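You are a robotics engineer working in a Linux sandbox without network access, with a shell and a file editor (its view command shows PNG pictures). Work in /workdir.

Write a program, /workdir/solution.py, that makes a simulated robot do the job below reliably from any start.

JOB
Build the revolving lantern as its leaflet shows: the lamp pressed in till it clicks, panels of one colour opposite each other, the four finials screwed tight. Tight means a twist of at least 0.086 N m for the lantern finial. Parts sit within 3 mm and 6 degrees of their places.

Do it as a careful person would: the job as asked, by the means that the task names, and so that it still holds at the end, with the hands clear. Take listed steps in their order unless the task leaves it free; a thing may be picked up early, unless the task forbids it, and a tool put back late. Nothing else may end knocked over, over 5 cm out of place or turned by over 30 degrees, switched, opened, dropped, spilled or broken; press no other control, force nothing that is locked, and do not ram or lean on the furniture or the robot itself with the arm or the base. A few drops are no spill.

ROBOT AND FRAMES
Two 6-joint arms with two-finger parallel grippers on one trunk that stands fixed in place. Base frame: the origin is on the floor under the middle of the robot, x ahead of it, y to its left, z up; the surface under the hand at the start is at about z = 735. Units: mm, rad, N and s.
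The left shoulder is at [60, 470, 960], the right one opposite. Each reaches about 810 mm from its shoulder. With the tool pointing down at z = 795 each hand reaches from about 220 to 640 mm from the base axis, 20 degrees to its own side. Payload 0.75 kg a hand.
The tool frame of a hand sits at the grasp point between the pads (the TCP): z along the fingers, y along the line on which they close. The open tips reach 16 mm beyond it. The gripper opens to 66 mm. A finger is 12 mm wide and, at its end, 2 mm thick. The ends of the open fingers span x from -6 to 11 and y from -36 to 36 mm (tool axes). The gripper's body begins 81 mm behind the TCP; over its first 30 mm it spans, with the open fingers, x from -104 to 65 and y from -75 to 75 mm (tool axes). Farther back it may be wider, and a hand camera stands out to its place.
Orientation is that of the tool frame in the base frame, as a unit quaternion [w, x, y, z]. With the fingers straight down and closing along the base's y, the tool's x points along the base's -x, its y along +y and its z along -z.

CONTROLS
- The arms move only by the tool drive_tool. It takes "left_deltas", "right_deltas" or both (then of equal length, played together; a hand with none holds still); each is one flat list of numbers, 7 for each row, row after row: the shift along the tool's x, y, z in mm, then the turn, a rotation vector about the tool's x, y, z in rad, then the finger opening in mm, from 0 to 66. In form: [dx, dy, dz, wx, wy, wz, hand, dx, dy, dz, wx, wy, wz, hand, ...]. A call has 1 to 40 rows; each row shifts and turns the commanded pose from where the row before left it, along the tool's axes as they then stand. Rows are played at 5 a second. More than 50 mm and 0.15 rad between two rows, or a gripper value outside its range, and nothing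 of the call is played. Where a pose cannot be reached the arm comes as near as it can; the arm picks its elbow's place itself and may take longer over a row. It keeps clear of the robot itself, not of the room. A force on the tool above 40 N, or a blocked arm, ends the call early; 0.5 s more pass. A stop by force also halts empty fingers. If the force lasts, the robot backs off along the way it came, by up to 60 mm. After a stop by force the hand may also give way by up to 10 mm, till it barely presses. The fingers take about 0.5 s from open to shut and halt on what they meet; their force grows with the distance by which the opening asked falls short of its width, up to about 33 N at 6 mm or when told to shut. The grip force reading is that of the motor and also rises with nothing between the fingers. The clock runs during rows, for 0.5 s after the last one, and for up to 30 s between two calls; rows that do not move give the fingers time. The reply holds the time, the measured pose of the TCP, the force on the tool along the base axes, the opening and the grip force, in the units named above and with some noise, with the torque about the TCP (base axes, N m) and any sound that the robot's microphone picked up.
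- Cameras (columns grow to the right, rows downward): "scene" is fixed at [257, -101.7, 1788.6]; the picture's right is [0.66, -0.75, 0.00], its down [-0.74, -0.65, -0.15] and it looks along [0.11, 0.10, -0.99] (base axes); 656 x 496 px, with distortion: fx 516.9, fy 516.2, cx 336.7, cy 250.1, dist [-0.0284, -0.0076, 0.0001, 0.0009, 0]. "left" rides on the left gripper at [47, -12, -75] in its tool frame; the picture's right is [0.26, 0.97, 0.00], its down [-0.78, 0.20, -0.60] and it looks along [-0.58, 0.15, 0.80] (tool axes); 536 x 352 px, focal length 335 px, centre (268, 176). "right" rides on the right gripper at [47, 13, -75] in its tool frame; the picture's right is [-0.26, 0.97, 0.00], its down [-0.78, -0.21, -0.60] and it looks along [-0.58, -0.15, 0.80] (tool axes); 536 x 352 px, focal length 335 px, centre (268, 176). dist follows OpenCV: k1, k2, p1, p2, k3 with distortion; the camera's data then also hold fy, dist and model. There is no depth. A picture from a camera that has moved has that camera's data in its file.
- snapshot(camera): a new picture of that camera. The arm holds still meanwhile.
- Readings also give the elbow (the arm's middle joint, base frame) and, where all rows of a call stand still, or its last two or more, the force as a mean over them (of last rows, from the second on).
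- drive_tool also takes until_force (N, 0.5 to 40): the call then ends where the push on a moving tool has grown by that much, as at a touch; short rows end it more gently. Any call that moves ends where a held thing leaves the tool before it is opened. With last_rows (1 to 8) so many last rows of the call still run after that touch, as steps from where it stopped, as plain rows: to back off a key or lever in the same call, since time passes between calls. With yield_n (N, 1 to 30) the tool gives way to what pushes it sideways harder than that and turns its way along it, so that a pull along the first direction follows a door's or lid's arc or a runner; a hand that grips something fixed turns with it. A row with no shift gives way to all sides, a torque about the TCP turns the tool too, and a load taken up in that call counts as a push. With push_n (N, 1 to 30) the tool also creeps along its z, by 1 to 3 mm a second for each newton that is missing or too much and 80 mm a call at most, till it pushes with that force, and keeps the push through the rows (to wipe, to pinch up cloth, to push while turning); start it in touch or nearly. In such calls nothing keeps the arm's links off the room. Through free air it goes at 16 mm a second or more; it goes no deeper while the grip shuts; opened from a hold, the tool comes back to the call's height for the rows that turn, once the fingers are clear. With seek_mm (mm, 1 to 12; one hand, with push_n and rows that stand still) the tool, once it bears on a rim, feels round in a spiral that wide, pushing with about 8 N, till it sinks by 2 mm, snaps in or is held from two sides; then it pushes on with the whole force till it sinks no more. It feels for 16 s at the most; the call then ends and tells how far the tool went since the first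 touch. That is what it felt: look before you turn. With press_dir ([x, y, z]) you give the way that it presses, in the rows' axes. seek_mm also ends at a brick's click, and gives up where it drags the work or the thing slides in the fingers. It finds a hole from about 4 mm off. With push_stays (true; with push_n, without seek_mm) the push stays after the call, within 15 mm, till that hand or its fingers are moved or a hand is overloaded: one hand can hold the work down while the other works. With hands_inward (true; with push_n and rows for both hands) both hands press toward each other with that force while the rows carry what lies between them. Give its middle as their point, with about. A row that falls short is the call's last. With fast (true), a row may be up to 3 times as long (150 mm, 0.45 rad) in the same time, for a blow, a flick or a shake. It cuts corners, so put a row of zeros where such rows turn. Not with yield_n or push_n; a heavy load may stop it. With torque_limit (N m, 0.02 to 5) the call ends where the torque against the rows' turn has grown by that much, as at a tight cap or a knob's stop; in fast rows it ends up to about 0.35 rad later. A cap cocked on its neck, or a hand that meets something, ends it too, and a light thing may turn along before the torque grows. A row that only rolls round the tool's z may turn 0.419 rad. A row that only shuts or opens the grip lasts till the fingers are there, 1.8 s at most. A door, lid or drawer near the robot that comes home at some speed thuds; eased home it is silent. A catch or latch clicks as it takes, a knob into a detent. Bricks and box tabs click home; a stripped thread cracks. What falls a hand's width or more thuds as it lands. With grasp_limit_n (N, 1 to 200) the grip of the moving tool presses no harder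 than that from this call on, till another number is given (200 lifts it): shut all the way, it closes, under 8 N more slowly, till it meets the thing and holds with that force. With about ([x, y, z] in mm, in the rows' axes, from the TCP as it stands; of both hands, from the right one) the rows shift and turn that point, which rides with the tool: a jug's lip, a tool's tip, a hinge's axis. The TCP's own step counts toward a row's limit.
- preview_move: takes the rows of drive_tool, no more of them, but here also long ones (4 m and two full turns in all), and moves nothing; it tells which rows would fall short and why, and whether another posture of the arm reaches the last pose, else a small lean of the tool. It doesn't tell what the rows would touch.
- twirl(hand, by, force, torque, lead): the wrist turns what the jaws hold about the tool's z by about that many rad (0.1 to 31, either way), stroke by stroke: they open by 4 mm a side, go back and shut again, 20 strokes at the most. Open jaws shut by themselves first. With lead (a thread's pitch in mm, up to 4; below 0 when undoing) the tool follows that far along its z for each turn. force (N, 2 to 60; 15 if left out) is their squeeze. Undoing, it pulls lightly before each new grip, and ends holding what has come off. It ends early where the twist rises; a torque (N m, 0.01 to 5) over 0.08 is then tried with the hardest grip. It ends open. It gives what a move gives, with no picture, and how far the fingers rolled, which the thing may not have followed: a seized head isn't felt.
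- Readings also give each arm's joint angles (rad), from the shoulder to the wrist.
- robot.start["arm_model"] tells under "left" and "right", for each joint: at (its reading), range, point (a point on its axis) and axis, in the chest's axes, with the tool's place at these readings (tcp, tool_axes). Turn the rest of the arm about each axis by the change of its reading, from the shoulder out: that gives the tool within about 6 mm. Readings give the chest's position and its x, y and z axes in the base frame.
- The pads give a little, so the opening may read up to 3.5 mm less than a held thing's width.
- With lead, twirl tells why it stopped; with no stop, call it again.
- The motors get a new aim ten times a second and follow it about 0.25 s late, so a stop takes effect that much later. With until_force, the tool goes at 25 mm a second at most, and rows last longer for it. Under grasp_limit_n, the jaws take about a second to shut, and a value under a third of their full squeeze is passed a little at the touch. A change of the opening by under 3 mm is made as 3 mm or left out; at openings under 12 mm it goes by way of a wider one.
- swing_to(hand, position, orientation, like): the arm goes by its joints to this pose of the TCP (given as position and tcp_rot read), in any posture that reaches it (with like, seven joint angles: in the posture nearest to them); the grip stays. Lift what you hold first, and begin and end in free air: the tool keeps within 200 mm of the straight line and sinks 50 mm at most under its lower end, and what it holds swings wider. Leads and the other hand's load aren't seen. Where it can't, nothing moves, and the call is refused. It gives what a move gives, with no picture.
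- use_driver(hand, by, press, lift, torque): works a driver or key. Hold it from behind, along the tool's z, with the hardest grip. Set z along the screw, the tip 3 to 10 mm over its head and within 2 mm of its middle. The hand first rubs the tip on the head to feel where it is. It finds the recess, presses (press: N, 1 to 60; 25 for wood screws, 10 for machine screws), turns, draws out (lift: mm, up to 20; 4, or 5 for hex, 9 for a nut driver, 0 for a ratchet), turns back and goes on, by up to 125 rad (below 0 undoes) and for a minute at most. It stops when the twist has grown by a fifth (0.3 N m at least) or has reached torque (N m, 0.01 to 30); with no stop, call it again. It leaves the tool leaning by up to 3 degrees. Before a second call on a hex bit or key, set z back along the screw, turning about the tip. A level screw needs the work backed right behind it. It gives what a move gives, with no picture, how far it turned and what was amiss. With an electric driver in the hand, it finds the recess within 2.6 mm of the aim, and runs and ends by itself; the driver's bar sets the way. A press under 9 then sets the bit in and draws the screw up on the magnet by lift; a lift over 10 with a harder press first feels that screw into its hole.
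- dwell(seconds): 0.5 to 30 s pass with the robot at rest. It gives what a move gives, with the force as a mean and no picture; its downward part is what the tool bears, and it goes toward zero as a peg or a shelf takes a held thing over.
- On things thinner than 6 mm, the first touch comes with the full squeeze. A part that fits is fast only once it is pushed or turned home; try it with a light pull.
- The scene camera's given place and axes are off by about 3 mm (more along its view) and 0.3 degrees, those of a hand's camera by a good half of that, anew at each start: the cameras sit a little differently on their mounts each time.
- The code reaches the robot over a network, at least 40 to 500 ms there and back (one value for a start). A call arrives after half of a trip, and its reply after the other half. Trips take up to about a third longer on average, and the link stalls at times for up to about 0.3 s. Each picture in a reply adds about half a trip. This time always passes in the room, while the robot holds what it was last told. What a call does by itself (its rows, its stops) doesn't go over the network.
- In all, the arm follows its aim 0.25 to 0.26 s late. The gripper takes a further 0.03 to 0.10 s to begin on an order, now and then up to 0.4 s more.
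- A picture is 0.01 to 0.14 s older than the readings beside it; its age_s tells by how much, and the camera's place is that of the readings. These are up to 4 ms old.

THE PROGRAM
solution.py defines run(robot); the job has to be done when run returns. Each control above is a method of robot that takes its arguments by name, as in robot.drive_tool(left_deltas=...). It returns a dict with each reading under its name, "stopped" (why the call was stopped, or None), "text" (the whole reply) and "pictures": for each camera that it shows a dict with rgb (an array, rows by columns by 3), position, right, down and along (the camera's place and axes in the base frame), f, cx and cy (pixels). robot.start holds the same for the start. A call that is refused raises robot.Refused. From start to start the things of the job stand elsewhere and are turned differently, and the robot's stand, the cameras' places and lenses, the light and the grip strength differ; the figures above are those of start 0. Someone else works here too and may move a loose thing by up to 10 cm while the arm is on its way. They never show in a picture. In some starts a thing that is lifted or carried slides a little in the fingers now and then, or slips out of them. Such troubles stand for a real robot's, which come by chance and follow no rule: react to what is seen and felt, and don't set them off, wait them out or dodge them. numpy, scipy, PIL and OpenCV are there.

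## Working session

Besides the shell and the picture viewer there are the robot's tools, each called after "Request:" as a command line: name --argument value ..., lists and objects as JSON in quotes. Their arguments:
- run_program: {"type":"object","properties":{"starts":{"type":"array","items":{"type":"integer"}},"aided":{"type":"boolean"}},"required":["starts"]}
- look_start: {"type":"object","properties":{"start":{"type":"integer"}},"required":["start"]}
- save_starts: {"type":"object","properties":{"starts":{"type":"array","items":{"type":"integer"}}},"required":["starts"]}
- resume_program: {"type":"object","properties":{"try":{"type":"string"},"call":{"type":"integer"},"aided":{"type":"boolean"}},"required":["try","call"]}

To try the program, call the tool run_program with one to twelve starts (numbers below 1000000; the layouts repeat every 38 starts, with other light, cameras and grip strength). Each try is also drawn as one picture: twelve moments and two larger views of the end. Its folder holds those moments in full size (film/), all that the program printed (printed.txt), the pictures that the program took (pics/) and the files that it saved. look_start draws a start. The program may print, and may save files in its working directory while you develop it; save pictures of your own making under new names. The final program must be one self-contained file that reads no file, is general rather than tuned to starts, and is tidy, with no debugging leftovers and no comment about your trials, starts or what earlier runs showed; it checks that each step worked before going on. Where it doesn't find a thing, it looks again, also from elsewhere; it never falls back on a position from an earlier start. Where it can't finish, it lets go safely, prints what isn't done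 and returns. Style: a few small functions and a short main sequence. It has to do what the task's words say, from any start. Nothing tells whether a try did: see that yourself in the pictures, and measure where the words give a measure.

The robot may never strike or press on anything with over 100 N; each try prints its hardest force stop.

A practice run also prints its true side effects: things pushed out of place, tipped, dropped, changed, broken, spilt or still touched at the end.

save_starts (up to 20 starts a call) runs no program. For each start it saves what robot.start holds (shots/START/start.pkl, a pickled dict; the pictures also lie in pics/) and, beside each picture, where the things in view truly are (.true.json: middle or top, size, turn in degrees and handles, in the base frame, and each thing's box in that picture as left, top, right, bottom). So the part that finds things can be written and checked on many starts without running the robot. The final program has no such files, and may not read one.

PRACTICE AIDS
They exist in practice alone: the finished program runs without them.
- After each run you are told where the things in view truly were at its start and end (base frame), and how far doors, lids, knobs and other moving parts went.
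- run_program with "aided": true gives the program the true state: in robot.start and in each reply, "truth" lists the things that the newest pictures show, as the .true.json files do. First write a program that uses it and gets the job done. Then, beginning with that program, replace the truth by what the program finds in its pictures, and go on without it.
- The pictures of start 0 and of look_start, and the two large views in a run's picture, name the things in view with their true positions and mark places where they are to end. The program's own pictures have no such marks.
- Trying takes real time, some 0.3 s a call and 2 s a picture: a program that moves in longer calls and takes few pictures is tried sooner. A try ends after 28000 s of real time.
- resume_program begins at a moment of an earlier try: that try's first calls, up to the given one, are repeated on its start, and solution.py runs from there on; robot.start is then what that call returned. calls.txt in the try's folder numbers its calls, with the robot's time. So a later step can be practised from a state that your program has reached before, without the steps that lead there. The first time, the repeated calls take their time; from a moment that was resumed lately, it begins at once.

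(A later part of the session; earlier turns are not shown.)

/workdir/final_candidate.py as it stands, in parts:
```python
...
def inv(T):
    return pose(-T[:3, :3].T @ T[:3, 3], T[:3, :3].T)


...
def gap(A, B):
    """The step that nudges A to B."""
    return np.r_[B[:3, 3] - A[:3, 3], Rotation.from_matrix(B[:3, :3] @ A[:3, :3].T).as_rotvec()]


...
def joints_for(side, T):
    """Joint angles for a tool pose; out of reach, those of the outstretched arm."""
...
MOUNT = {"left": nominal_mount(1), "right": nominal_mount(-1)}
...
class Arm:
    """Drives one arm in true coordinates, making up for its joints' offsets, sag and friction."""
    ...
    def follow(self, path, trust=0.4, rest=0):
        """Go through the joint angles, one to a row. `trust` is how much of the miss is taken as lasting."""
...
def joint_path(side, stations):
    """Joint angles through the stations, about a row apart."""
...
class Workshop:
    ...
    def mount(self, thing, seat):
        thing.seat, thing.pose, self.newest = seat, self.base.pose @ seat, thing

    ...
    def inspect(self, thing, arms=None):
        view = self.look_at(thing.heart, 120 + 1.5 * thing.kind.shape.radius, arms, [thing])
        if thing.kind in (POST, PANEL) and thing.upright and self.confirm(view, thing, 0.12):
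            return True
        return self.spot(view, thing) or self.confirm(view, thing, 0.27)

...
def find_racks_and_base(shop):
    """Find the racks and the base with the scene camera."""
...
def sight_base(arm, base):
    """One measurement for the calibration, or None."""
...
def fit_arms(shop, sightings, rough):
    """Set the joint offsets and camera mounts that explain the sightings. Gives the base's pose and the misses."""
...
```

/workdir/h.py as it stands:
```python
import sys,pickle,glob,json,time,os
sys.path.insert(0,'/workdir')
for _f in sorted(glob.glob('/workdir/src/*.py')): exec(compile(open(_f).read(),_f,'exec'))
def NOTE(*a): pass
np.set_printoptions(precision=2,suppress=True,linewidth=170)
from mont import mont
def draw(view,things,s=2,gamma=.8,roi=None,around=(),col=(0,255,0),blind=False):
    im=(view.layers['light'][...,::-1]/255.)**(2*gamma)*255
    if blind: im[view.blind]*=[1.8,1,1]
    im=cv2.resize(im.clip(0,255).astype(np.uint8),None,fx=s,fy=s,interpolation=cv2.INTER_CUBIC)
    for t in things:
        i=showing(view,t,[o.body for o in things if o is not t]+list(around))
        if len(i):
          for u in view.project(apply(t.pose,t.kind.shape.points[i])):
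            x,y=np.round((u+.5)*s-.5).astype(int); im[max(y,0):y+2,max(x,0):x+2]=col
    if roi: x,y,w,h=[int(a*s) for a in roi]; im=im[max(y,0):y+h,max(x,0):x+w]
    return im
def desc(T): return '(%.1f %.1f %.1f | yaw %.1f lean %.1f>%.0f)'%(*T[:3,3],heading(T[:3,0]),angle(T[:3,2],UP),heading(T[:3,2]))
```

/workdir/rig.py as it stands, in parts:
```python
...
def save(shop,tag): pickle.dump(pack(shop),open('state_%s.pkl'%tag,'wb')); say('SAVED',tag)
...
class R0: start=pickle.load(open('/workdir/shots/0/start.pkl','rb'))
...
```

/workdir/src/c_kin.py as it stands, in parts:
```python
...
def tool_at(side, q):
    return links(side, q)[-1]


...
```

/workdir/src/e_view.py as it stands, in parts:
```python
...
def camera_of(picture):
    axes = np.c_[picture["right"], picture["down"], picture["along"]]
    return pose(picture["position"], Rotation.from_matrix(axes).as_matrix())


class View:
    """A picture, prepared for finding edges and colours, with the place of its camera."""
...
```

```bash
cd /workdir && sed -n 200,240p src/e_view.py; cat > t37.py <<'E'
from rig import *
import h,multiprocessing as mp
h.NOTE=lambda *a:None
def load(f):
    p=json.load(open(f[:-3]+'json')); p['rgb']=cv2.imread(f)[...,::-1].copy(); return p
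def pics(r): return [f for f in sorted(glob.glob(r+'/pics/*.png'),key=lambda s:int(os.path.basename(s).split('_')[0])) if not os.path.basename(f).startswith('000')]
def job(a):
    r,first=a; P=pics(r)[first:first+13]; shop=Workshop(R0); out=[]
    class R:
        start=R0.start
        def snapshot(s,camera): f=P.pop(0); assert camera in f,(camera,f); return {'pictures':{camera:load(f)}}
    shop.robot=shop.left.robot=shop.right.robot=R()
    def sv():
        p=shop.robot.snapshot('scene')['pictures']['scene']; return View(p,camera_of(p))
    shop.scene_view=sv; h.find_racks_and_base(shop)
    base=shop.base; rough=base.pose; S=[]; fs=[]
    def r_(*a,**k):
        res=h_ref(*a,**k); fs.append(res[0][0]); return res
    h_ref=h.refine; h.refine=r_
    idx=[]
    for arm in shop.arms:
        arm.width=66
        for i in range(6):
            s=h.sight_base(shop,arm) if NEW else h.sight_base(arm,base); idx.append(len(S) if s else None)
            if s: S.append(s); base.pose,m=h.fit_arms(shop,S,rough)
    h.refine=h_ref
    return '%s %2d '%(r[-7:],first)+' '.join('%.2f/%s'%(f,'  - ' if i is None else '%4.1f'%m[i]) for f,i in zip(fs,idx))
import inspect
NEW='shop' in inspect.signature(h.sight_base).parameters
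if __name__=='__main__':
    cv2.setNumThreads(1)
    jobs=[(r,0) for r in sorted(glob.glob('runs/037_*'))]+[('runs/037_start45',k) for k in (13,26,39)]
    for l in mp.Pool(2).map(job,jobs,1): print(l)
E
time python t37.py
```

```text
    place(x)
    for round_, reach in enumerate(reaches):
        normal, pull, found = np.diag(slack ** -2), -x / slack ** 2, np.zeros((len(things), 2))
        shown = shown if round_ % 4 else visible()
        for v, t, uv, normals, moves in traces(views, free, shown):
            miss, weight = views[v].match(things[t].kind.layer, uv, normals, reach)
            found[t] += (weight * (np.abs(miss) < 1)).sum(), len(uv)
            weight = weight / (1 + (miss / (0.4 * reach)) ** 2) / (1 + len(uv) / 150)
            normal += moves.T @ (moves * weight[:, None])
            pull += moves.T @ (weight * miss)
        x = x + np.linalg.solve(normal, pull)
        place(x)
    return found[:, 0] / (found[:, 1] + 5), normal


def best_fit(view, thing, frame, slack, around=(), starts=None):
    """Fit the thing from its pose, or from one start after another till it fits well. Gives the share and the pose."""
    results = []
    for start in starts or [thing.pose]:
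        trial = Thing(thing.kind, start)
        found, _ = refine([view], [(trial, frame, slack)], around)
        results.append((found[0], trial.pose))
        if found[0] > 0.78:
            break
    return max(results, key=lambda r: r[0] - 0.003 * np.linalg.norm(apply(r[1], thing.kind.heart) - thing.heart))


def showing(view, thing, others):
    """Indices of the thing's edge samples that the view shows."""
    eye, shape = view.camera[:3, 3], thing.kind.shape
    index = shape.outline(apply(inv(thing.pose), eye))
    index = index[view.sees(apply(thing.pose, shape.points[index]))]
    for other, at in view.hand + others:
        if len(index):
            index = index[~other.hides(apply(inv(at) @ thing.pose, shape.points[index]), apply(inv(at), eye))]
    return index
start34  0 0.85/ 0.6 0.84/ 1.0 0.82/ 0.7 0.83/ 0.9 0.82/ 0.8 0.83/ 0.6 0.78/ 1.2 0.80/ 1.7 0.84/ 1.4 0.80/ 1.7 0.84/ 1.8 0.78/ 0.9
start35  0 0.88/ 1.4 0.87/ 1.4 0.82/ 1.5 0.77/ 2.1 0.86/ 0.9 0.80/ 2.0 0.88/ 2.0 0.88/ 2.8 0.89/ 4.1 0.91/ 1.1 0.93/ 2.3 0.90/ 1.7
start36  0 0.91/ 0.7 0.88/ 1.1 0.90/ 1.2 0.90/ 0.6 0.92/ 0.8 0.89/ 1.0 0.87/ 1.9 0.88/ 1.5 0.90/ 1.0 0.83/ 1.2 0.94/ 1.6 0.85/ 1.8
start38  0 0.87/ 0.8 0.86/ 0.8 0.81/ 0.9 0.89/ 0.5 0.86/ 1.0 0.85/ 0.6 0.86/ 1.3 0.89/ 1.8 0.89/ 1.5 0.82/ 1.3 0.87/ 1.2 0.86/ 1.4
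start39  0 0.93/ 0.5 0.90/ 0.6 0.85/ 0.2 0.93/ 0.3 0.86/ 0.9 0.84/ 1.0 0.88/ 0.9 0.94/ 0.4 0.91/ 0.6 0.85/ 1.4 0.94/ 0.4 0.85/ 1.0
start41  0 0.81/ 1.3 0.73/ 1.3 0.82/ 1.0 0.82/ 1.3 0.87/ 0.9 0.86/ 1.4 0.79/ 1.1 0.81/ 1.4 0.83/ 2.0 0.80/ 1.3 0.78/ 1.2 0.76/ 0.7
start43  0 0.88/ 0.5 0.87/ 0.4 0.75/ 0.5 0.78/ 0.7 0.81/ 0.4 0.82/ 0.5 0.85/ 0.7 0.94/ 0.7 0.85/ 1.5 0.90/ 0.9 0.90/ 0.9 0.87/ 0.5
start45  0 0.86/ 2.6 0.92/ 7.8 0.89/ 8.2 0.88/ 2.9 0.91/48.3 0.87/ 3.0 0.86/ 0.8 0.89/ 1.0 0.87/ 1.4 0.88/ 0.8 0.93/ 1.2 0.84/ 0.6
start47  0 0.88/ 1.3 0.84/ 0.6 0.94/ 0.6 0.94/ 0.7 0.93/ 0.7 0.93/ 0.4 0.86/ 0.8 0.87/ 1.4 0.81/ 1.6 0.89/ 0.8 0.81/ 0.9 0.81/ 0.8
start49  0 0.82/ 0.7 0.86/ 0.7 0.87/ 1.3 0.83/ 0.9 0.83/ 1.1 0.85/ 0.9 0.89/ 1.1 0.95/ 1.0 0.91/ 1.4 0.85/ 1.2 0.92/ 1.4 0.92/ 1.5
start52  0 0.83/ 0.7 0.83/ 1.3 0.80/ 1.2 0.80/ 1.2 0.87/ 0.8 0.80/ 1.0 0.85/ 0.6 0.87/ 1.3 0.94/ 2.0 0.87/ 1.3 0.92/ 2.1 0.89/ 1.2
start56  0 0.76/ 0.5 0.87/ 0.7 0.82/ 0.9 0.80/ 0.9 0.85/ 1.3 0.75/ 0.9 0.90/ 1.4 0.92/ 0.7 0.90/ 1.0 0.90/ 1.2 0.92/ 1.2 0.85/ 1.3
start45 13 0.84/ 2.9 0.93/ 7.4 0.88/ 6.4 0.87/ 2.8 0.92/116.0 0.85/ 2.9 0.88/ 0.6 0.89/ 0.9 0.92/ 0.8 0.90/ 1.3 0.86/ 1.2 0.84/ 0.9
start45 26 0.85/ 2.3 0.92/ 7.1 0.89/ 8.6 0.88/ 2.7 0.91/38.4 0.88/ 2.4 0.88/ 1.4 0.88/ 0.8 0.86/ 1.6 0.88/ 0.9 0.93/ 1.3 0.84/ 1.5
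start45 39 0.85/ 1.6 0.93/ 0.8 0.88/ 0.8 0.87/ 1.4 0.91/ 1.3 0.89/ 1.7 0.88/ 1.0 0.90/ 1.0 0.87/ 2.4 0.90/ 1.2 0.91/ 1.5 0.85/ 0.9
real	2m54.482s
user	5m34.310s
sys	0m2.367s
```

```bash
cd /workdir && cat src/c_kin.py; cat > t38.py <<'E'
from t37 import *
def job2(first):
    r='runs/037_start45'; P=pics(r)[first:first+7]; shop=Workshop(R0); names=list(P)
    class R:
        start=R0.start
        def snapshot(s,camera): return {'pictures':{camera:load(P.pop(0))}}
    shop.robot=shop.left.robot=R()
    def sv():
        p=shop.robot.snapshot('scene')['pictures']['scene']; return View(p,camera_of(p))
    shop.scene_view=sv; h.find_racks_and_base(shop); base=shop.base; rough=base.pose; arm=shop.left; arm.width=66
    S=[h.sight_base(arm,base) for i in range(6)]
    T,m=h.fit_arms(shop,S[:4]+S[5:],rough); out='offsets %s misses %s\n'%(np.degrees(arm.offsets),m)
    for n,(a,read,seen,camera,w) in zip(names[1:],S):
        g=gap(T,tool_at('left',read+arm.offsets)@arm.mount@seen)
        out+='%s read %s  off %s age %s tool %s\n'%(n[-12:],read,g*[1,1,1,57,57,57],load(n)['age_s'],tool_at('left',read+arm.offsets)[:3,3])
    return out
if __name__=='__main__':
    for l in mp.Pool(2).map(job2,(0,13,26,39),1): print(l)
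E
python t38.py; sed -n 10,22p runs/037_start45/calls.txt
```

```text
# ---------------------------------------------------------------- the arms' geometry

SHOULDER = {"left": np.array([60.0, 470.0, 960.0]), "right": np.array([60.0, -470.0, 960.0])}
UPPER_ARM, FOREARM, HAND = np.array([60.0, 0.0, 300.0]), 300.0, 199.7
LOWEST = np.array([-1.5, -0.9, 0.45, -2.6, 0.13, -3.0])
HIGHEST = np.array([1.5, 1.2, 2.7, 2.6, 2.05, 3.0])
JOINT_AXES = (2, 1, 1, 2, 1, 2)


def links(side, q):
    """The frames of the six joints, then that of the tool."""
    steps = [SHOULDER[side], (0, 0, 0), UPPER_ARM, (0, 0, FOREARM), (0, 0, 0), (0, 0, 0)]
    frames, T = [], np.eye(4)
    for step, axis, a in zip(steps, JOINT_AXES, np.degrees(q)):
        T = T @ pose(step) @ turn("xyz"[axis], a)
        frames.append(T)
    return frames + [T @ shift(z=HAND)]


def tool_at(side, q):
    return links(side, q)[-1]


def joints_for(side, T):
    """Joint angles for a tool pose; out of reach, those of the outstretched arm."""
    w = T[:3, 3] - HAND * T[:3, 2] - SHOULDER[side]
    upper, lean, far = np.linalg.norm(UPPER_ARM), math.atan2(UPPER_ARM[0], UPPER_ARM[2]), np.linalg.norm(w)
    bend = math.acos(min(1, (far ** 2 - upper ** 2 - FOREARM ** 2) / (2 * upper * FOREARM)))
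    waist, elbow = math.atan2(w[1], w[0]), bend + lean
    shoulder = math.atan2(math.hypot(w[0], w[1]), w[2]) - math.asin(FOREARM * math.sin(bend) / far) - lean
    R = (turn("z", math.degrees(waist)) @ turn("y", math.degrees(shoulder + elbow)))[:3, :3].T @ T[:3, :3]
    return np.array([waist, shoulder, elbow, math.atan2(R[1, 2], R[0, 2]),
                     math.acos(min(1, R[2, 2])), math.atan2(R[2, 1], -R[2, 0])])


def lag(side, q, direction):
    """How far a command must lead the joints, against weight and friction, to bring them to q."""
    frames, load = links(side, q), np.zeros(6)
    for link, point, newtons in ((1, (20, 0, 200), 7.8), (2, (0, 0, 190), 7.4), (5, (-8, 0, 80), 8.3)):
        for j in range(link + 1):
            lever = (apply(frames[link], point) - frames[j][:3, 3]) / 1000
            load[j] += frames[j][:3, JOINT_AXES[j]] @ (-lever[1] * newtons, lever[0] * newtons, 0)
    sag = load * (0, 0.175, 0.095, 0.6, 0.4, 0) + (0, 0, 0, 0, 0.12, 0)
    friction = np.abs(load) * (0, 0.098, 0.11, 0, 0, 0) + (0.28, 0, 0, 0.12, 0.1, 0.28)
    return np.radians(friction * direction - sag)


def strain(q):
    """How awkward a posture is."""
    return abs(q[3]) / 3 + abs(q[5]) / 12 + max(0, 0.4 - q[4]) * 3 + max(0, 0.95 - q[2]) * 3


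def pointing(point, bearing, tilt=0.0, roll=0.0):
    """A tool pose: fingers down and the camera facing `bearing`, then tilted that way and rolled."""
    return pose(point) @ turn("z", bearing) @ turn("x", roll) @ turn("y", 180 - tilt)


def fingers(opening, tip=box(6.3, (0, 2.2), (16, 16)), root=box(27, (0, 25), (-46, -81))):
    finger = np.vstack([tip, root]) + (0, opening / 2, 0)
    return [finger, finger * (1, -1, 1)]


@functools.cache
def finger_shape(opening):
    """The fingers as their own camera sees them."""
    return Shape(fingers(opening, box((-3, 8), (0.5, 2.7), (17, 17)), box(20, (7, 28), (-46, -81))), spacing=50)


@functools.cache
def gripper_shape(side, opening):
    camera = box((20, 66), 11, (-97, -70)) + (0, MOUNT[side][1, 3], 0)
    return Shape(fingers(opening) + [camera, box(24, 75, (-101, -80)), box((-25, 37), 35, (-140, -98)),
                                     box((-104, -25), 24, (-145, -107)), box(40, 40, (-235, -140))], spacing=4)


FOREARM_SHAPE = Shape([box(32, 36, (-20, FOREARM))], spacing=10)
PLATFORM = Shape([box((-300, 186), 620, (-100, 0))], spacing=12), shift(z=842)


def nominal_mount(sign):
    right, along = unit([0.2557 * sign, 0.9668, 0]), unit([-0.5768, 0.1524 * sign, 0.8025])
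    axes = Rotation.from_matrix(np.c_[right, np.cross(along, right), along]).as_matrix()
    return pose((47.2, -12.4 * sign, -75.8), axes)


MOUNT = {"left": nominal_mount(1), "right": nominal_mount(-1)}
offsets [ 0.47  0.06  0.26 -0.22  3.37 -0.62] misses [1.91 0.66 1.41 0.98 1.94]
007_left.png read [-0.77  0.8   0.91 -0.14  1.02 -2.82]  off [-0.49 -0.05 -0.1   0.08  0.16 -0.03] age 0.025 tool [492.55  21.73 898.65]
010_left.png read [-1.24  0.39  1.57  0.44  0.92 -1.18]  off [ 0.12 -0.03 -0.04  0.09  0.07  0.05] age 0.032 tool [291.72  28.69 919.15]
012_left.png read [-0.86  0.9   0.68  0.    1.5  -0.07]  off [-0.11 -0.29  0.02 -0.37  0.12 -0.14] age 0.038 tool [434.67  38.27 892.96]
015_left.png read [-0.57  0.2   1.84 -0.4   0.75  1.  ]  off [ 0.24  0.04 -0.16 -0.05 -0.14  0.02] age 0.021 tool [407.82 184.48 920.59]
017_left.png read [-0.38  0.97  0.52 -0.43  1.65  1.68]  off [12.14 -6.59 12.68 -1.29 -1.66 -0.24] age 0.044 tool [557.86 186.42 919.5 ]
020_left.png read [-0.86  0.74  1.01  0.16  0.92  2.77]  off [0.07 0.18 0.05 0.07 0.51 0.12] age 0.052 tool [489.52  18.35 907.03]

offsets [ 0.47  0.04  0.28 -0.2   3.3  -0.54] misses [2.02 0.55 1.12 0.97 1.89]
049_left.png read [-0.78  0.76  0.97 -0.15  0.93 -2.78]  off [-0.53 -0.08 -0.14  0.1   0.35 -0.02] age 0.045 tool [490.65  12.38 904.61]
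052_left.png read [-1.23  0.39  1.56  0.43  0.92 -1.17]  off [-0.14 -0.05  0.03  0.07  0.05  0.06] age 0.032 tool [296.21  28.34 919.35]
054_left.png read [-0.87  0.93  0.64  0.01  1.51 -0.08]  off [ 0.04 -0.19  0.01 -0.36  0.1  -0.09] age 0.032 tool [437.49  35.91 891.44]
057_left.png read [-0.57  0.22  1.83 -0.4   0.75  0.99]  off [ 0.32 -0.28 -0.26 -0.06 -0.3   0.01] age 0.031 tool [411.06 181.65 921.31]
059_left.png read [-0.39  1.    0.45 -0.43  1.68  1.67]  off [ 26.61 -13.06  27.94  -2.49  -4.38  -0.2 ] age 0.023 tool [561.13 182.88 922.9 ]
062_left.png read [-0.86  0.74  1.02  0.16  0.91  2.77]  off [ 0.1   0.2   0.04 -0.06  0.44  0.07] age 0.041 tool [488.2   19.11 903.8 ]

offsets [ 0.48 -0.04  0.37 -0.21  3.28 -0.5 ] misses [0.95 0.45 1.06 0.92 1.16]
088_left.png read [-0.79  0.77  0.95 -0.14  0.93 -2.8 ]  off [-0.25 -0.06 -0.14 -0.    0.26  0.03] age 0.032 tool [492.04   9.48 907.76]
091_left.png read [-1.23  0.39  1.57  0.44  0.92 -1.16]  off [-0.06 -0.    0.04  0.09  0.07  0.01] age 0.045 tool [294.81  30.72 921.19]
093_left.png read [-0.87  0.91  0.67  0.01  1.5  -0.08]  off [ 0.01 -0.17 -0.11 -0.34  0.1  -0.11] age 0.032 tool [435.92  36.84 890.79]
095_left.png read [-0.57  0.22  1.82 -0.39  0.76  0.99]  off [ 0.21 -0.08 -0.08 -0.07 -0.28  0.05] age 0.028 tool [412.07 182.18 919.5 ]
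098_left.png read [-0.38  0.97  0.53 -0.43  1.65  1.68]  off [10.11 -5.94 10.56 -1.18 -1.34 -0.13] age 0.031 tool [557.24 185.1  920.89]
100_left.png read [-0.86  0.74  1.01  0.16  0.91  2.77]  off [-0.04  0.06  0.09 -0.05  0.4   0.06] age 0.045 tool [489.6   18.99 905.25]

offsets [ 0.47  0.03  0.24 -0.21  3.39 -0.56] misses [1.57 0.58 0.96 0.73 1.77]
125_left.png read [-0.79  0.78  0.94 -0.13  0.94 -2.8 ]  off [-0.4  -0.11 -0.14  0.08  0.29  0.01] age 0.045 tool [492.98   9.97 903.72]
128_left.png read [-1.22  0.39  1.56  0.43  0.92 -1.16]  off [-0.16 -0.06  0.02  0.05  0.09  0.05] age 0.039 tool [296.98  29.69 920.97]
130_left.png read [-0.81  0.91  0.68  0.01  1.5   0.5 ]  off [ 0.14 -0.2  -0.11 -0.25 -0.1  -0.05] age 0.028 tool [457.37  59.12 891.09]
132_left.png read [-0.57  0.22  1.83 -0.4   0.75  1.  ]  off [ 0.27 -0.36 -0.34 -0.06 -0.18 -0.01] age 0.021 tool [412.18 182.42 920.91]
134_left.png read [-0.39  0.59  1.21 -0.45  1.24  1.57]  off [-0.51 -0.24  0.19 -0.27  0.03 -0.12] age 0.024 tool [509.99 196.52 923.31]
137_left.png read [-0.86  0.76  0.96  0.16  0.94  2.77]  off [ 0.01  0.25  0.17 -0.01  0.44  0.06] age 0.045 tool [493.35  16.91 905.65]

10 27.3 s drive_tool
11 27.4 s snapshot
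12 31.2 s drive_tool
13 31.3 s snapshot
14 36.1 s drive_tool
15 36.1 s snapshot
16 46.2 s drive_tool
17 47.2 s drive_tool
18 55.9 s drive_tool
19 57.1 s drive_tool
20 57.2 s snapshot
21 62.8 s drive_tool
22 62.9 s snapshot
```

```bash
cd /workdir && python - <<'E'
from rig import *
for s in (0,7):
    st=pickle.load(open('shots/%d/start.pkl'%s,'rb'))
    m=st['arm_model']['left']
    print(m if s==0 else '')
    a=Arm(type('R',(),{'start':st}),'left'); print(a.read, st['left_joint angles'])
E
python - <<'E'
import sys; sys.path.insert(0,'/workdir')
import os; os.chdir('/workdir')
from t37 import *
for r in sorted(glob.glob('runs/037_*')):
    out=[]
    for f in pics(r)[1:13]:
        side='left' if 'left' in f else 'right'; p=json.load(open(f[:-3]+'json'))
        out.append(joints_for(side,camera_of(p)@inv(MOUNT[side]))[2])
    print(r[-7:],np.array(out))
E
```

```text
{'at': [0.71401, 0.16109, 0.0, 1.52402, -0.00017, 1.47812, 0.7107], 'range': [[-3.05433, 3.05433], [-1.81514, 1.22173], [0.0, 0.0], [0.03491, 3.10669], [-3.05433, 3.05433], [-1.8326, 2.19911], [-3.05433, 3.05433]], 'point': [[60.0, 470.0, -48.0], [60.0, 470.0, 0.0], [60.0, 470.0, 0.0], [140.8, 400.0, 286.6], [291.0, 269.9, 263.7], [366.0, 204.8, 252.3], [364.3, 206.3, 147.6]], 'axis': [[0.0, 0.0, -1.0], [0.6549, 0.7557, 0.0], [0.0, 0.0, 0.0], [0.6549, 0.7557, 0.0], [-0.7508, 0.6506, 0.1141], [0.6549, 0.7557, 0.0002], [0.0163, -0.0143, 0.9998]], 'slides': [False, False, False, False, False, False, False], 'tcp': [362.9, 207.6, 52.6], 'tool_axes': [[-0.9999, 0.0025, 0.0155], [0.0027, 0.9999, 0.0143], [-0.0155, 0.0143, -0.9998]]}
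[-0.71  0.16  1.53  0.    1.48 -0.71] [0.714, 0.161, 0.0, 1.524, 0.0, 1.478, 0.71]

[-0.7   0.11  1.39 -0.    1.66 -0.7 ] [0.7, 0.106, 0.0, 1.393, 0.002, 1.662, 0.698]
start34 [1.12 1.61 1.37 0.92 0.91 0.92 1.3  0.72 2.11 1.24 1.87 1.22]
start35 [0.66 0.66 1.27 1.74 1.51 1.13 1.27 0.82 2.12 1.09 1.81 1.2 ]
start36 [1.16 1.66 1.43 1.04 1.02 1.02 1.3  0.76 2.12 1.22 1.84 1.23]
start38 [0.73 1.65 0.82 1.69 0.86 0.86 1.46 0.7  2.25 1.3  0.58 1.41]
start39 [0.98 1.42 1.67 1.38 0.88 0.51 0.7  0.94 1.84 0.55 1.5  0.5 ]
start41 [0.71 1.23 1.45 1.2  0.66 0.66 1.47 0.5  2.19 1.4  0.77 1.42]
start43 [0.83 0.84 1.75 1.59 1.31 0.78 0.76 1.4  0.71 1.9  1.56 0.6 ]
start45 [0.91 1.57 0.68 1.84 0.52 1.01 0.94 0.56 1.97 0.65 1.53 0.88]
start47 [0.76 1.37 1.06 1.04 1.05 1.05 1.21 2.12 1.17 1.61 0.51 1.19]
start49 [0.56 1.21 1.68 1.55 1.24 0.69 0.91 1.46 1.96 0.83 1.3  0.8 ]
start52 [0.91 1.49 0.63 1.87 0.67 0.92 1.12 0.85 2.06 0.9  1.63 1.08]
start56 [1.01 1.55 0.79 1.92 0.83 1.04 1.12 0.83 2.04 0.87 1.62 1.07]
```

```bash
cd /workdir && head -32 runs/037_start45/calls.txt | tr '\n' ';'; python - <<'E'
from PIL import Image
M=Image.new('RGB',(536*2+656,704))
for i,n in enumerate(('017_left','059_left','098_left','134_left')):
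    M.paste(Image.open('/workdir/runs/037_start45/pics/%s.png'%n),(536*(i%2),352*(i//2)))
M.paste(Image.open('/workdir/runs/037_start45/pics/004_scene.png'),(1072,0))
M.save('/workdir/m45.png')
E
```

```text
1 3.1 s drive_tool;2 6.3 s drive_tool;3 6.4 s snapshot;4 14.3 s drive_tool;5 14.4 s snapshot;6 20.3 s drive_tool;7 20.4 s snapshot;8 23.6 s drive_tool;9 23.7 s snapshot;10 27.3 s drive_tool;11 27.4 s snapshot;12 31.2 s drive_tool;13 31.3 s snapshot;14 36.1 s drive_tool;15 36.1 s snapshot;16 46.2 s drive_tool;17 47.2 s drive_tool;18 55.9 s drive_tool;19 57.1 s drive_tool;20 57.2 s snapshot;21 62.8 s drive_tool;22 62.9 s snapshot;23 67.8 s drive_tool;24 67.9 s snapshot;25 72.1 s drive_tool;26 72.1 s snapshot;27 76.6 s drive_tool;28 76.7 s snapshot;29 83.3 s drive_tool;30 83.4 s snapshot;31 90.4 s drive_tool;32 91.2 s drive_tool;
```

View /workdir/m45.png

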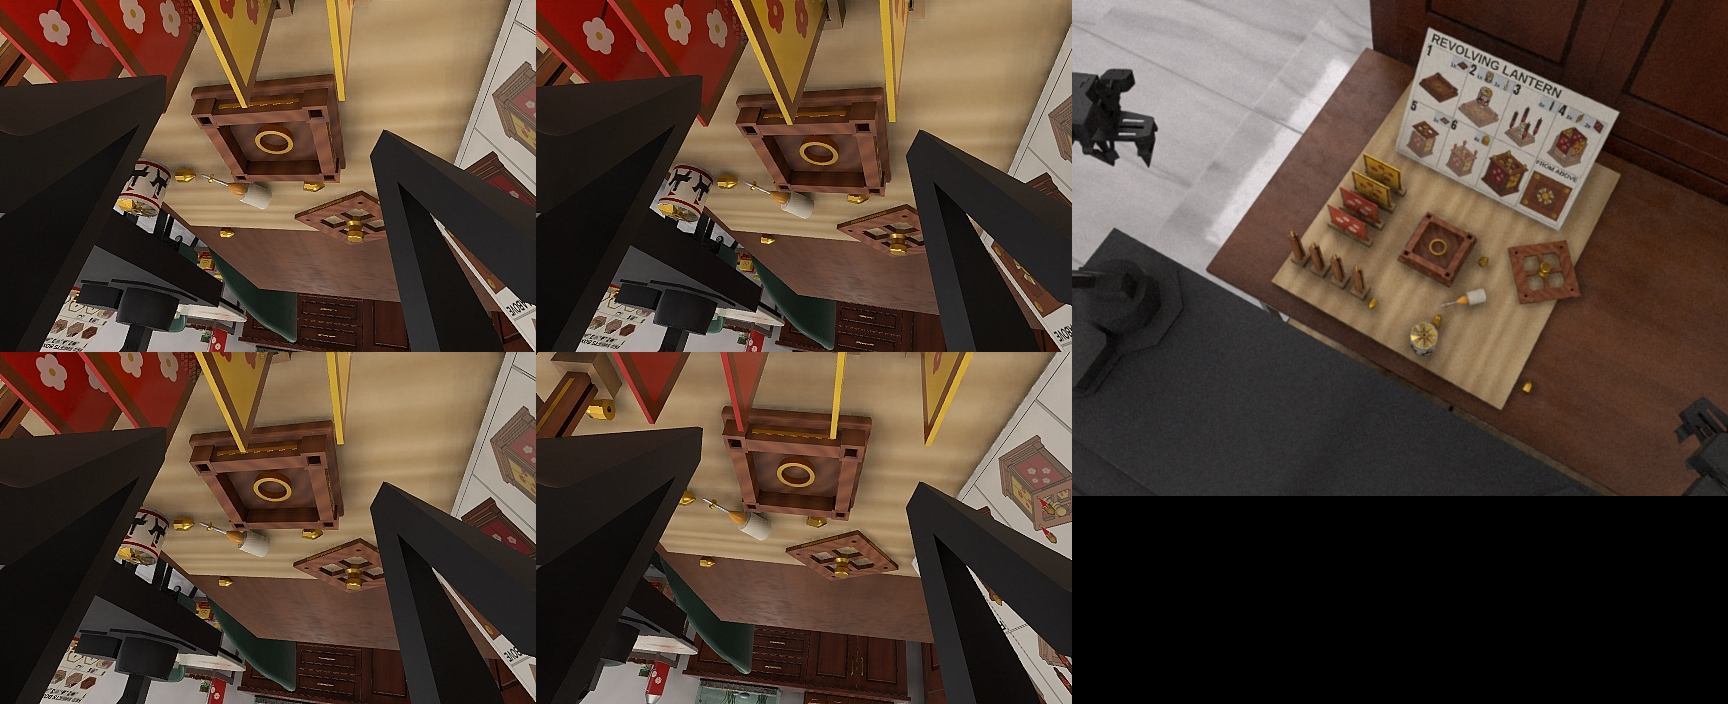

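```bash
cd /workdir && cat > solution.py <<'E'
import sys; sys.path.insert(0,'/workdir')
from rig import *
def run(robot):
    shop=Workshop(robot); arm=shop.left
    def show(r):
        p=robot.snapshot(camera='left')['pictures']['left']
        print('joints',r['left_joint angles'],'force',r['left_contact_force'],r['left_moment'],'ik',arm.read.round(3).tolist(),'cam ik',joints_for('left',camera_of(p)@inv(MOUNT['left'])).round(3).tolist(),'elbow',r['left_elbow'])
    show(robot.start); robot.snapshot(camera='scene')
    q=arm.read.copy()
    for d in (0.1,0.2,0.1,0,-0.06):
        arm.follow(joint_path('left',[arm.joints,q+(0,-d/2,d,0,-d/2,0)]),rest=1); show(arm.reply)
E
```

```text
(no output)
```

Request:
resume_program --try "037_start45" --call 13

```text
start 45: the program ran to its end; ended at 37 s after 12 calls; force stops 0; side effects: none; picture: runs/038_start45/film.png
truly, at the start (base frame, mm): lantern base middle [489.0, 5.0, 759.0], turned -91.0 degrees; lantern drum middle [290.0, -66.0, 775.0], turned 174.0 degrees; lantern post middle [329.0, 253.0, 815.0], turned -91.0 degrees; lantern post middle [328.0, 203.0, 815.0], turned -91.0 degrees; lantern post middle [327.0, 153.0, 815.0], turned -91.0 degrees; lantern post middle [326.0, 103.0, 815.0], turned -91.0 degrees; red lantern panel middle [431.0, 191.0, 795.0], turned -91.0 degrees; yellow lantern panel middle [527.0, 189.0, 795.0], turned -91.0 degrees; red lantern panel middle [479.0, 190.0, 795.0], turned -91.0 degrees; yellow lantern panel middle [575.0, 189.0, 795.0], turned -91.0 degrees; lantern roof middle [553.0, -218.0, 760.0], turned -53.0 degrees; spindle lamp middle [407.0, -95.0, 758.0], turned 133.0 degrees; lantern finial middle [347.0, -69.0, 753.0],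 turned 43.0 degrees; lantern finial middle [512.0, -96.0, 753.0], turned -28.0 degrees; lantern finial middle [310.0, 66.0, 753.0], turned -146.0 degrees; lantern finial middle [313.0, -293.0, 744.0], turned -89.0 degrees
truly, at the end (base frame, mm): lantern base middle [489.0, 5.0, 759.0], turned -91.0 degrees; lantern drum middle [290.0, -66.0, 775.0], turned 174.0 degrees; lantern post middle [329.0, 253.0, 815.0], turned -91.0 degrees; lantern post middle [328.0, 203.0, 815.0], turned -91.0 degrees; lantern post middle [327.0, 153.0, 815.0], turned -91.0 degrees; lantern post middle [326.0, 103.0, 815.0], turned -91.0 degrees; red lantern panel middle [431.0, 191.0, 795.0], turned -91.0 degrees; yellow lantern panel middle [527.0, 189.0, 795.0], turned -91.0 degrees; red lantern panel middle [479.0, 190.0, 795.0], turned -91.0 degrees; yellow lantern panel middle [575.0, 189.0, 795.0], turned -91.0 degrees; lantern roof middle [553.0, -218.0, 760.0], turned -53.0 degrees; spindle lamp middle [407.0, -95.0, 758.0], turned 133.0 degrees; lantern finial middle [347.0, -69.0, 753.0], turned 43.0 degrees; lantern finial middle [512.0, -96.0, 753.0], turned -28.0 degrees; lantern finial middle [310.0, 66.0, 753.0], turned -146.0 degrees; lantern finial middle [313.0, -293.0, 744.0], turned -89.0 degrees
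joints [0.38, 0.974, 0.0, 0.522, 0.428, 1.648, -1.688] force [-12.6, 4.2, -0.6] [0.07, -0.06, 0.1] ik [-0.379, 0.973, 0.522, -0.43, 1.648, 1.685] cam ik [-0.381, 0.974, 0.518, -0.428, 1.649, 1.684] elbow [321.0, 365.9, 1080.0]
joints [0.379, 0.937, 0.0, 0.604, 0.431, 1.599, -1.691] force [14.3, -5.8, 0.3] [0.05, 0.09, 0.0] ik [-0.38, 0.936, 0.606, -0.431, 1.6, 1.689] cam ik [-0.381, 0.938, 0.605, -0.431, 1.6, 1.688] elbow [316.9, 367.1, 1088.9]
joints [0.379, 0.874, 0.0, 0.726, 0.431, 1.536, -1.686] force [11.8, -5.2, -0.1] [-0.01, -0.01, 0.03] ik [-0.379, 0.872, 0.728, -0.434, 1.535, 1.686] cam ik [-0.38, 0.872, 0.729, -0.432, 1.535, 1.683] elbow [309.2, 371.0, 1107.1]
joints [0.379, 0.925, 0.0, 0.632, 0.428, 1.59, -1.693] force [-11.9, 4.1, -1.4] [-0.05, 0.02, 0.02] ik [-0.379, 0.924, 0.633, -0.428, 1.591, 1.692] cam ik [-0.38, 0.924, 0.632, -0.429, 1.591, 1.691] elbow [315.9, 367.9, 1093.0]
joints [0.379, 0.984, 0.0, 0.51, 0.431, 1.656, -1.686] force [-12.9, 4.8, -1.2] [0.0, -0.08, -0.04] ik [-0.379, 0.984, 0.511, -0.433, 1.657, 1.686] cam ik [-0.38, 0.984, 0.51, -0.433, 1.659, 1.684] elbow [323.0, 364.8, 1076.0]
joints [0.379, 1.005, 0.0, 0.456, 0.429, 1.679, -1.691] force [-13.0, 6.0, -0.5] [-0.09, -0.06, -0.05] ik [-0.378, 1.0, 0.465, -0.429, 1.674, 1.691] cam ik [-0.379, 1.006, 0.453, -0.429, 1.681, 1.687] elbow [325.1, 364.9, 1070.1]
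```

```bash
cd /workdir && ls runs/038_start45/pics; cat > t39.py <<'E'
from t37 import *
r='runs/037_start45'; P=pics(r)[:7]; shop=Workshop(R0)
class R:
    start=R0.start
    def snapshot(s,camera): return {'pictures':{camera:load(P.pop(0))}}
shop.robot=shop.left.robot=R()
def sv():
    p=shop.robot.snapshot('scene')['pictures']['scene']; return View(p,camera_of(p))
shop.scene_view=sv; h.find_racks_and_base(shop); base=shop.base; rough=base.pose; arm=shop.left; arm.width=66
S=[h.sight_base(arm,base) for i in range(6)]
T,m=h.fit_arms(shop,S[:4]+S[5:],rough); base.pose=T
P[:]=[f for f in pics('runs/038_start45') if 'left' in f]; names=list(P)
for n in names:
    a,read,seen,camera,w=h.sight_base(arm,base)
    g=gap(T,tool_at('left',read+arm.offsets)@arm.mount@seen)
    true=joints_for('left',T@inv(seen)@inv(arm.mount))
    print(n[-12:],read,g*[1,1,1,57,57,57],'true-read',np.degrees(true-read))
E
python t39.py
```

```text
018_left.json
018_left.png
019_left.json
019_left.png
020_scene.json
020_scene.png
022_left.json
022_left.png
024_left.json
024_left.png
026_left.json
026_left.png
028_left.json
028_left.png
031_left.json
031_left.png
018_left.png [-0.38  0.97  0.52 -0.43  1.65  1.68] [12.39 -6.55 12.74 -1.29 -1.7  -0.24] true-read [ 0.28 -1.55  5.36  0.41  1.91 -0.39]
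019_left.png [-0.38  0.97  0.52 -0.43  1.65  1.68] [ 8.7  -5.27  8.76 -1.03 -0.97 -0.18] true-read [ 0.28 -1.7   4.84  0.45  1.84 -0.29]
022_left.png [-0.38  0.94  0.61 -0.43  1.6   1.69] [ 1.09 -1.83  1.32 -0.45  0.26 -0.18] true-read [ 0.29 -1.29  2.62  0.31  2.24 -0.49]
024_left.png [-0.38  0.87  0.73 -0.43  1.54  1.68] [ 0.29 -1.16  1.03 -0.42  0.26 -0.13] true-read [ 0.27 -0.63  1.3   0.26  2.83 -0.76]
026_left.png [-0.38  0.92  0.63 -0.43  1.59  1.69] [ 0.67 -1.68  1.15 -0.52  0.28 -0.16] true-read [ 0.25 -0.99  1.93  0.37  2.58 -0.68]
028_left.png [-0.38  0.98  0.51 -0.43  1.66  1.68] [ 3.71 -3.68  4.32 -0.74 -0.02 -0.16] true-read [ 0.27 -2.04  4.53  0.55  1.52 -0.13]
031_left.png [-0.38  1.01  0.45 -0.43  1.68  1.69] [ 3.92 -4.4   3.39 -0.68  0.39 -0.16] true-read [ 0.26 -3.89  7.84  0.76 -0.17  0.65]
```

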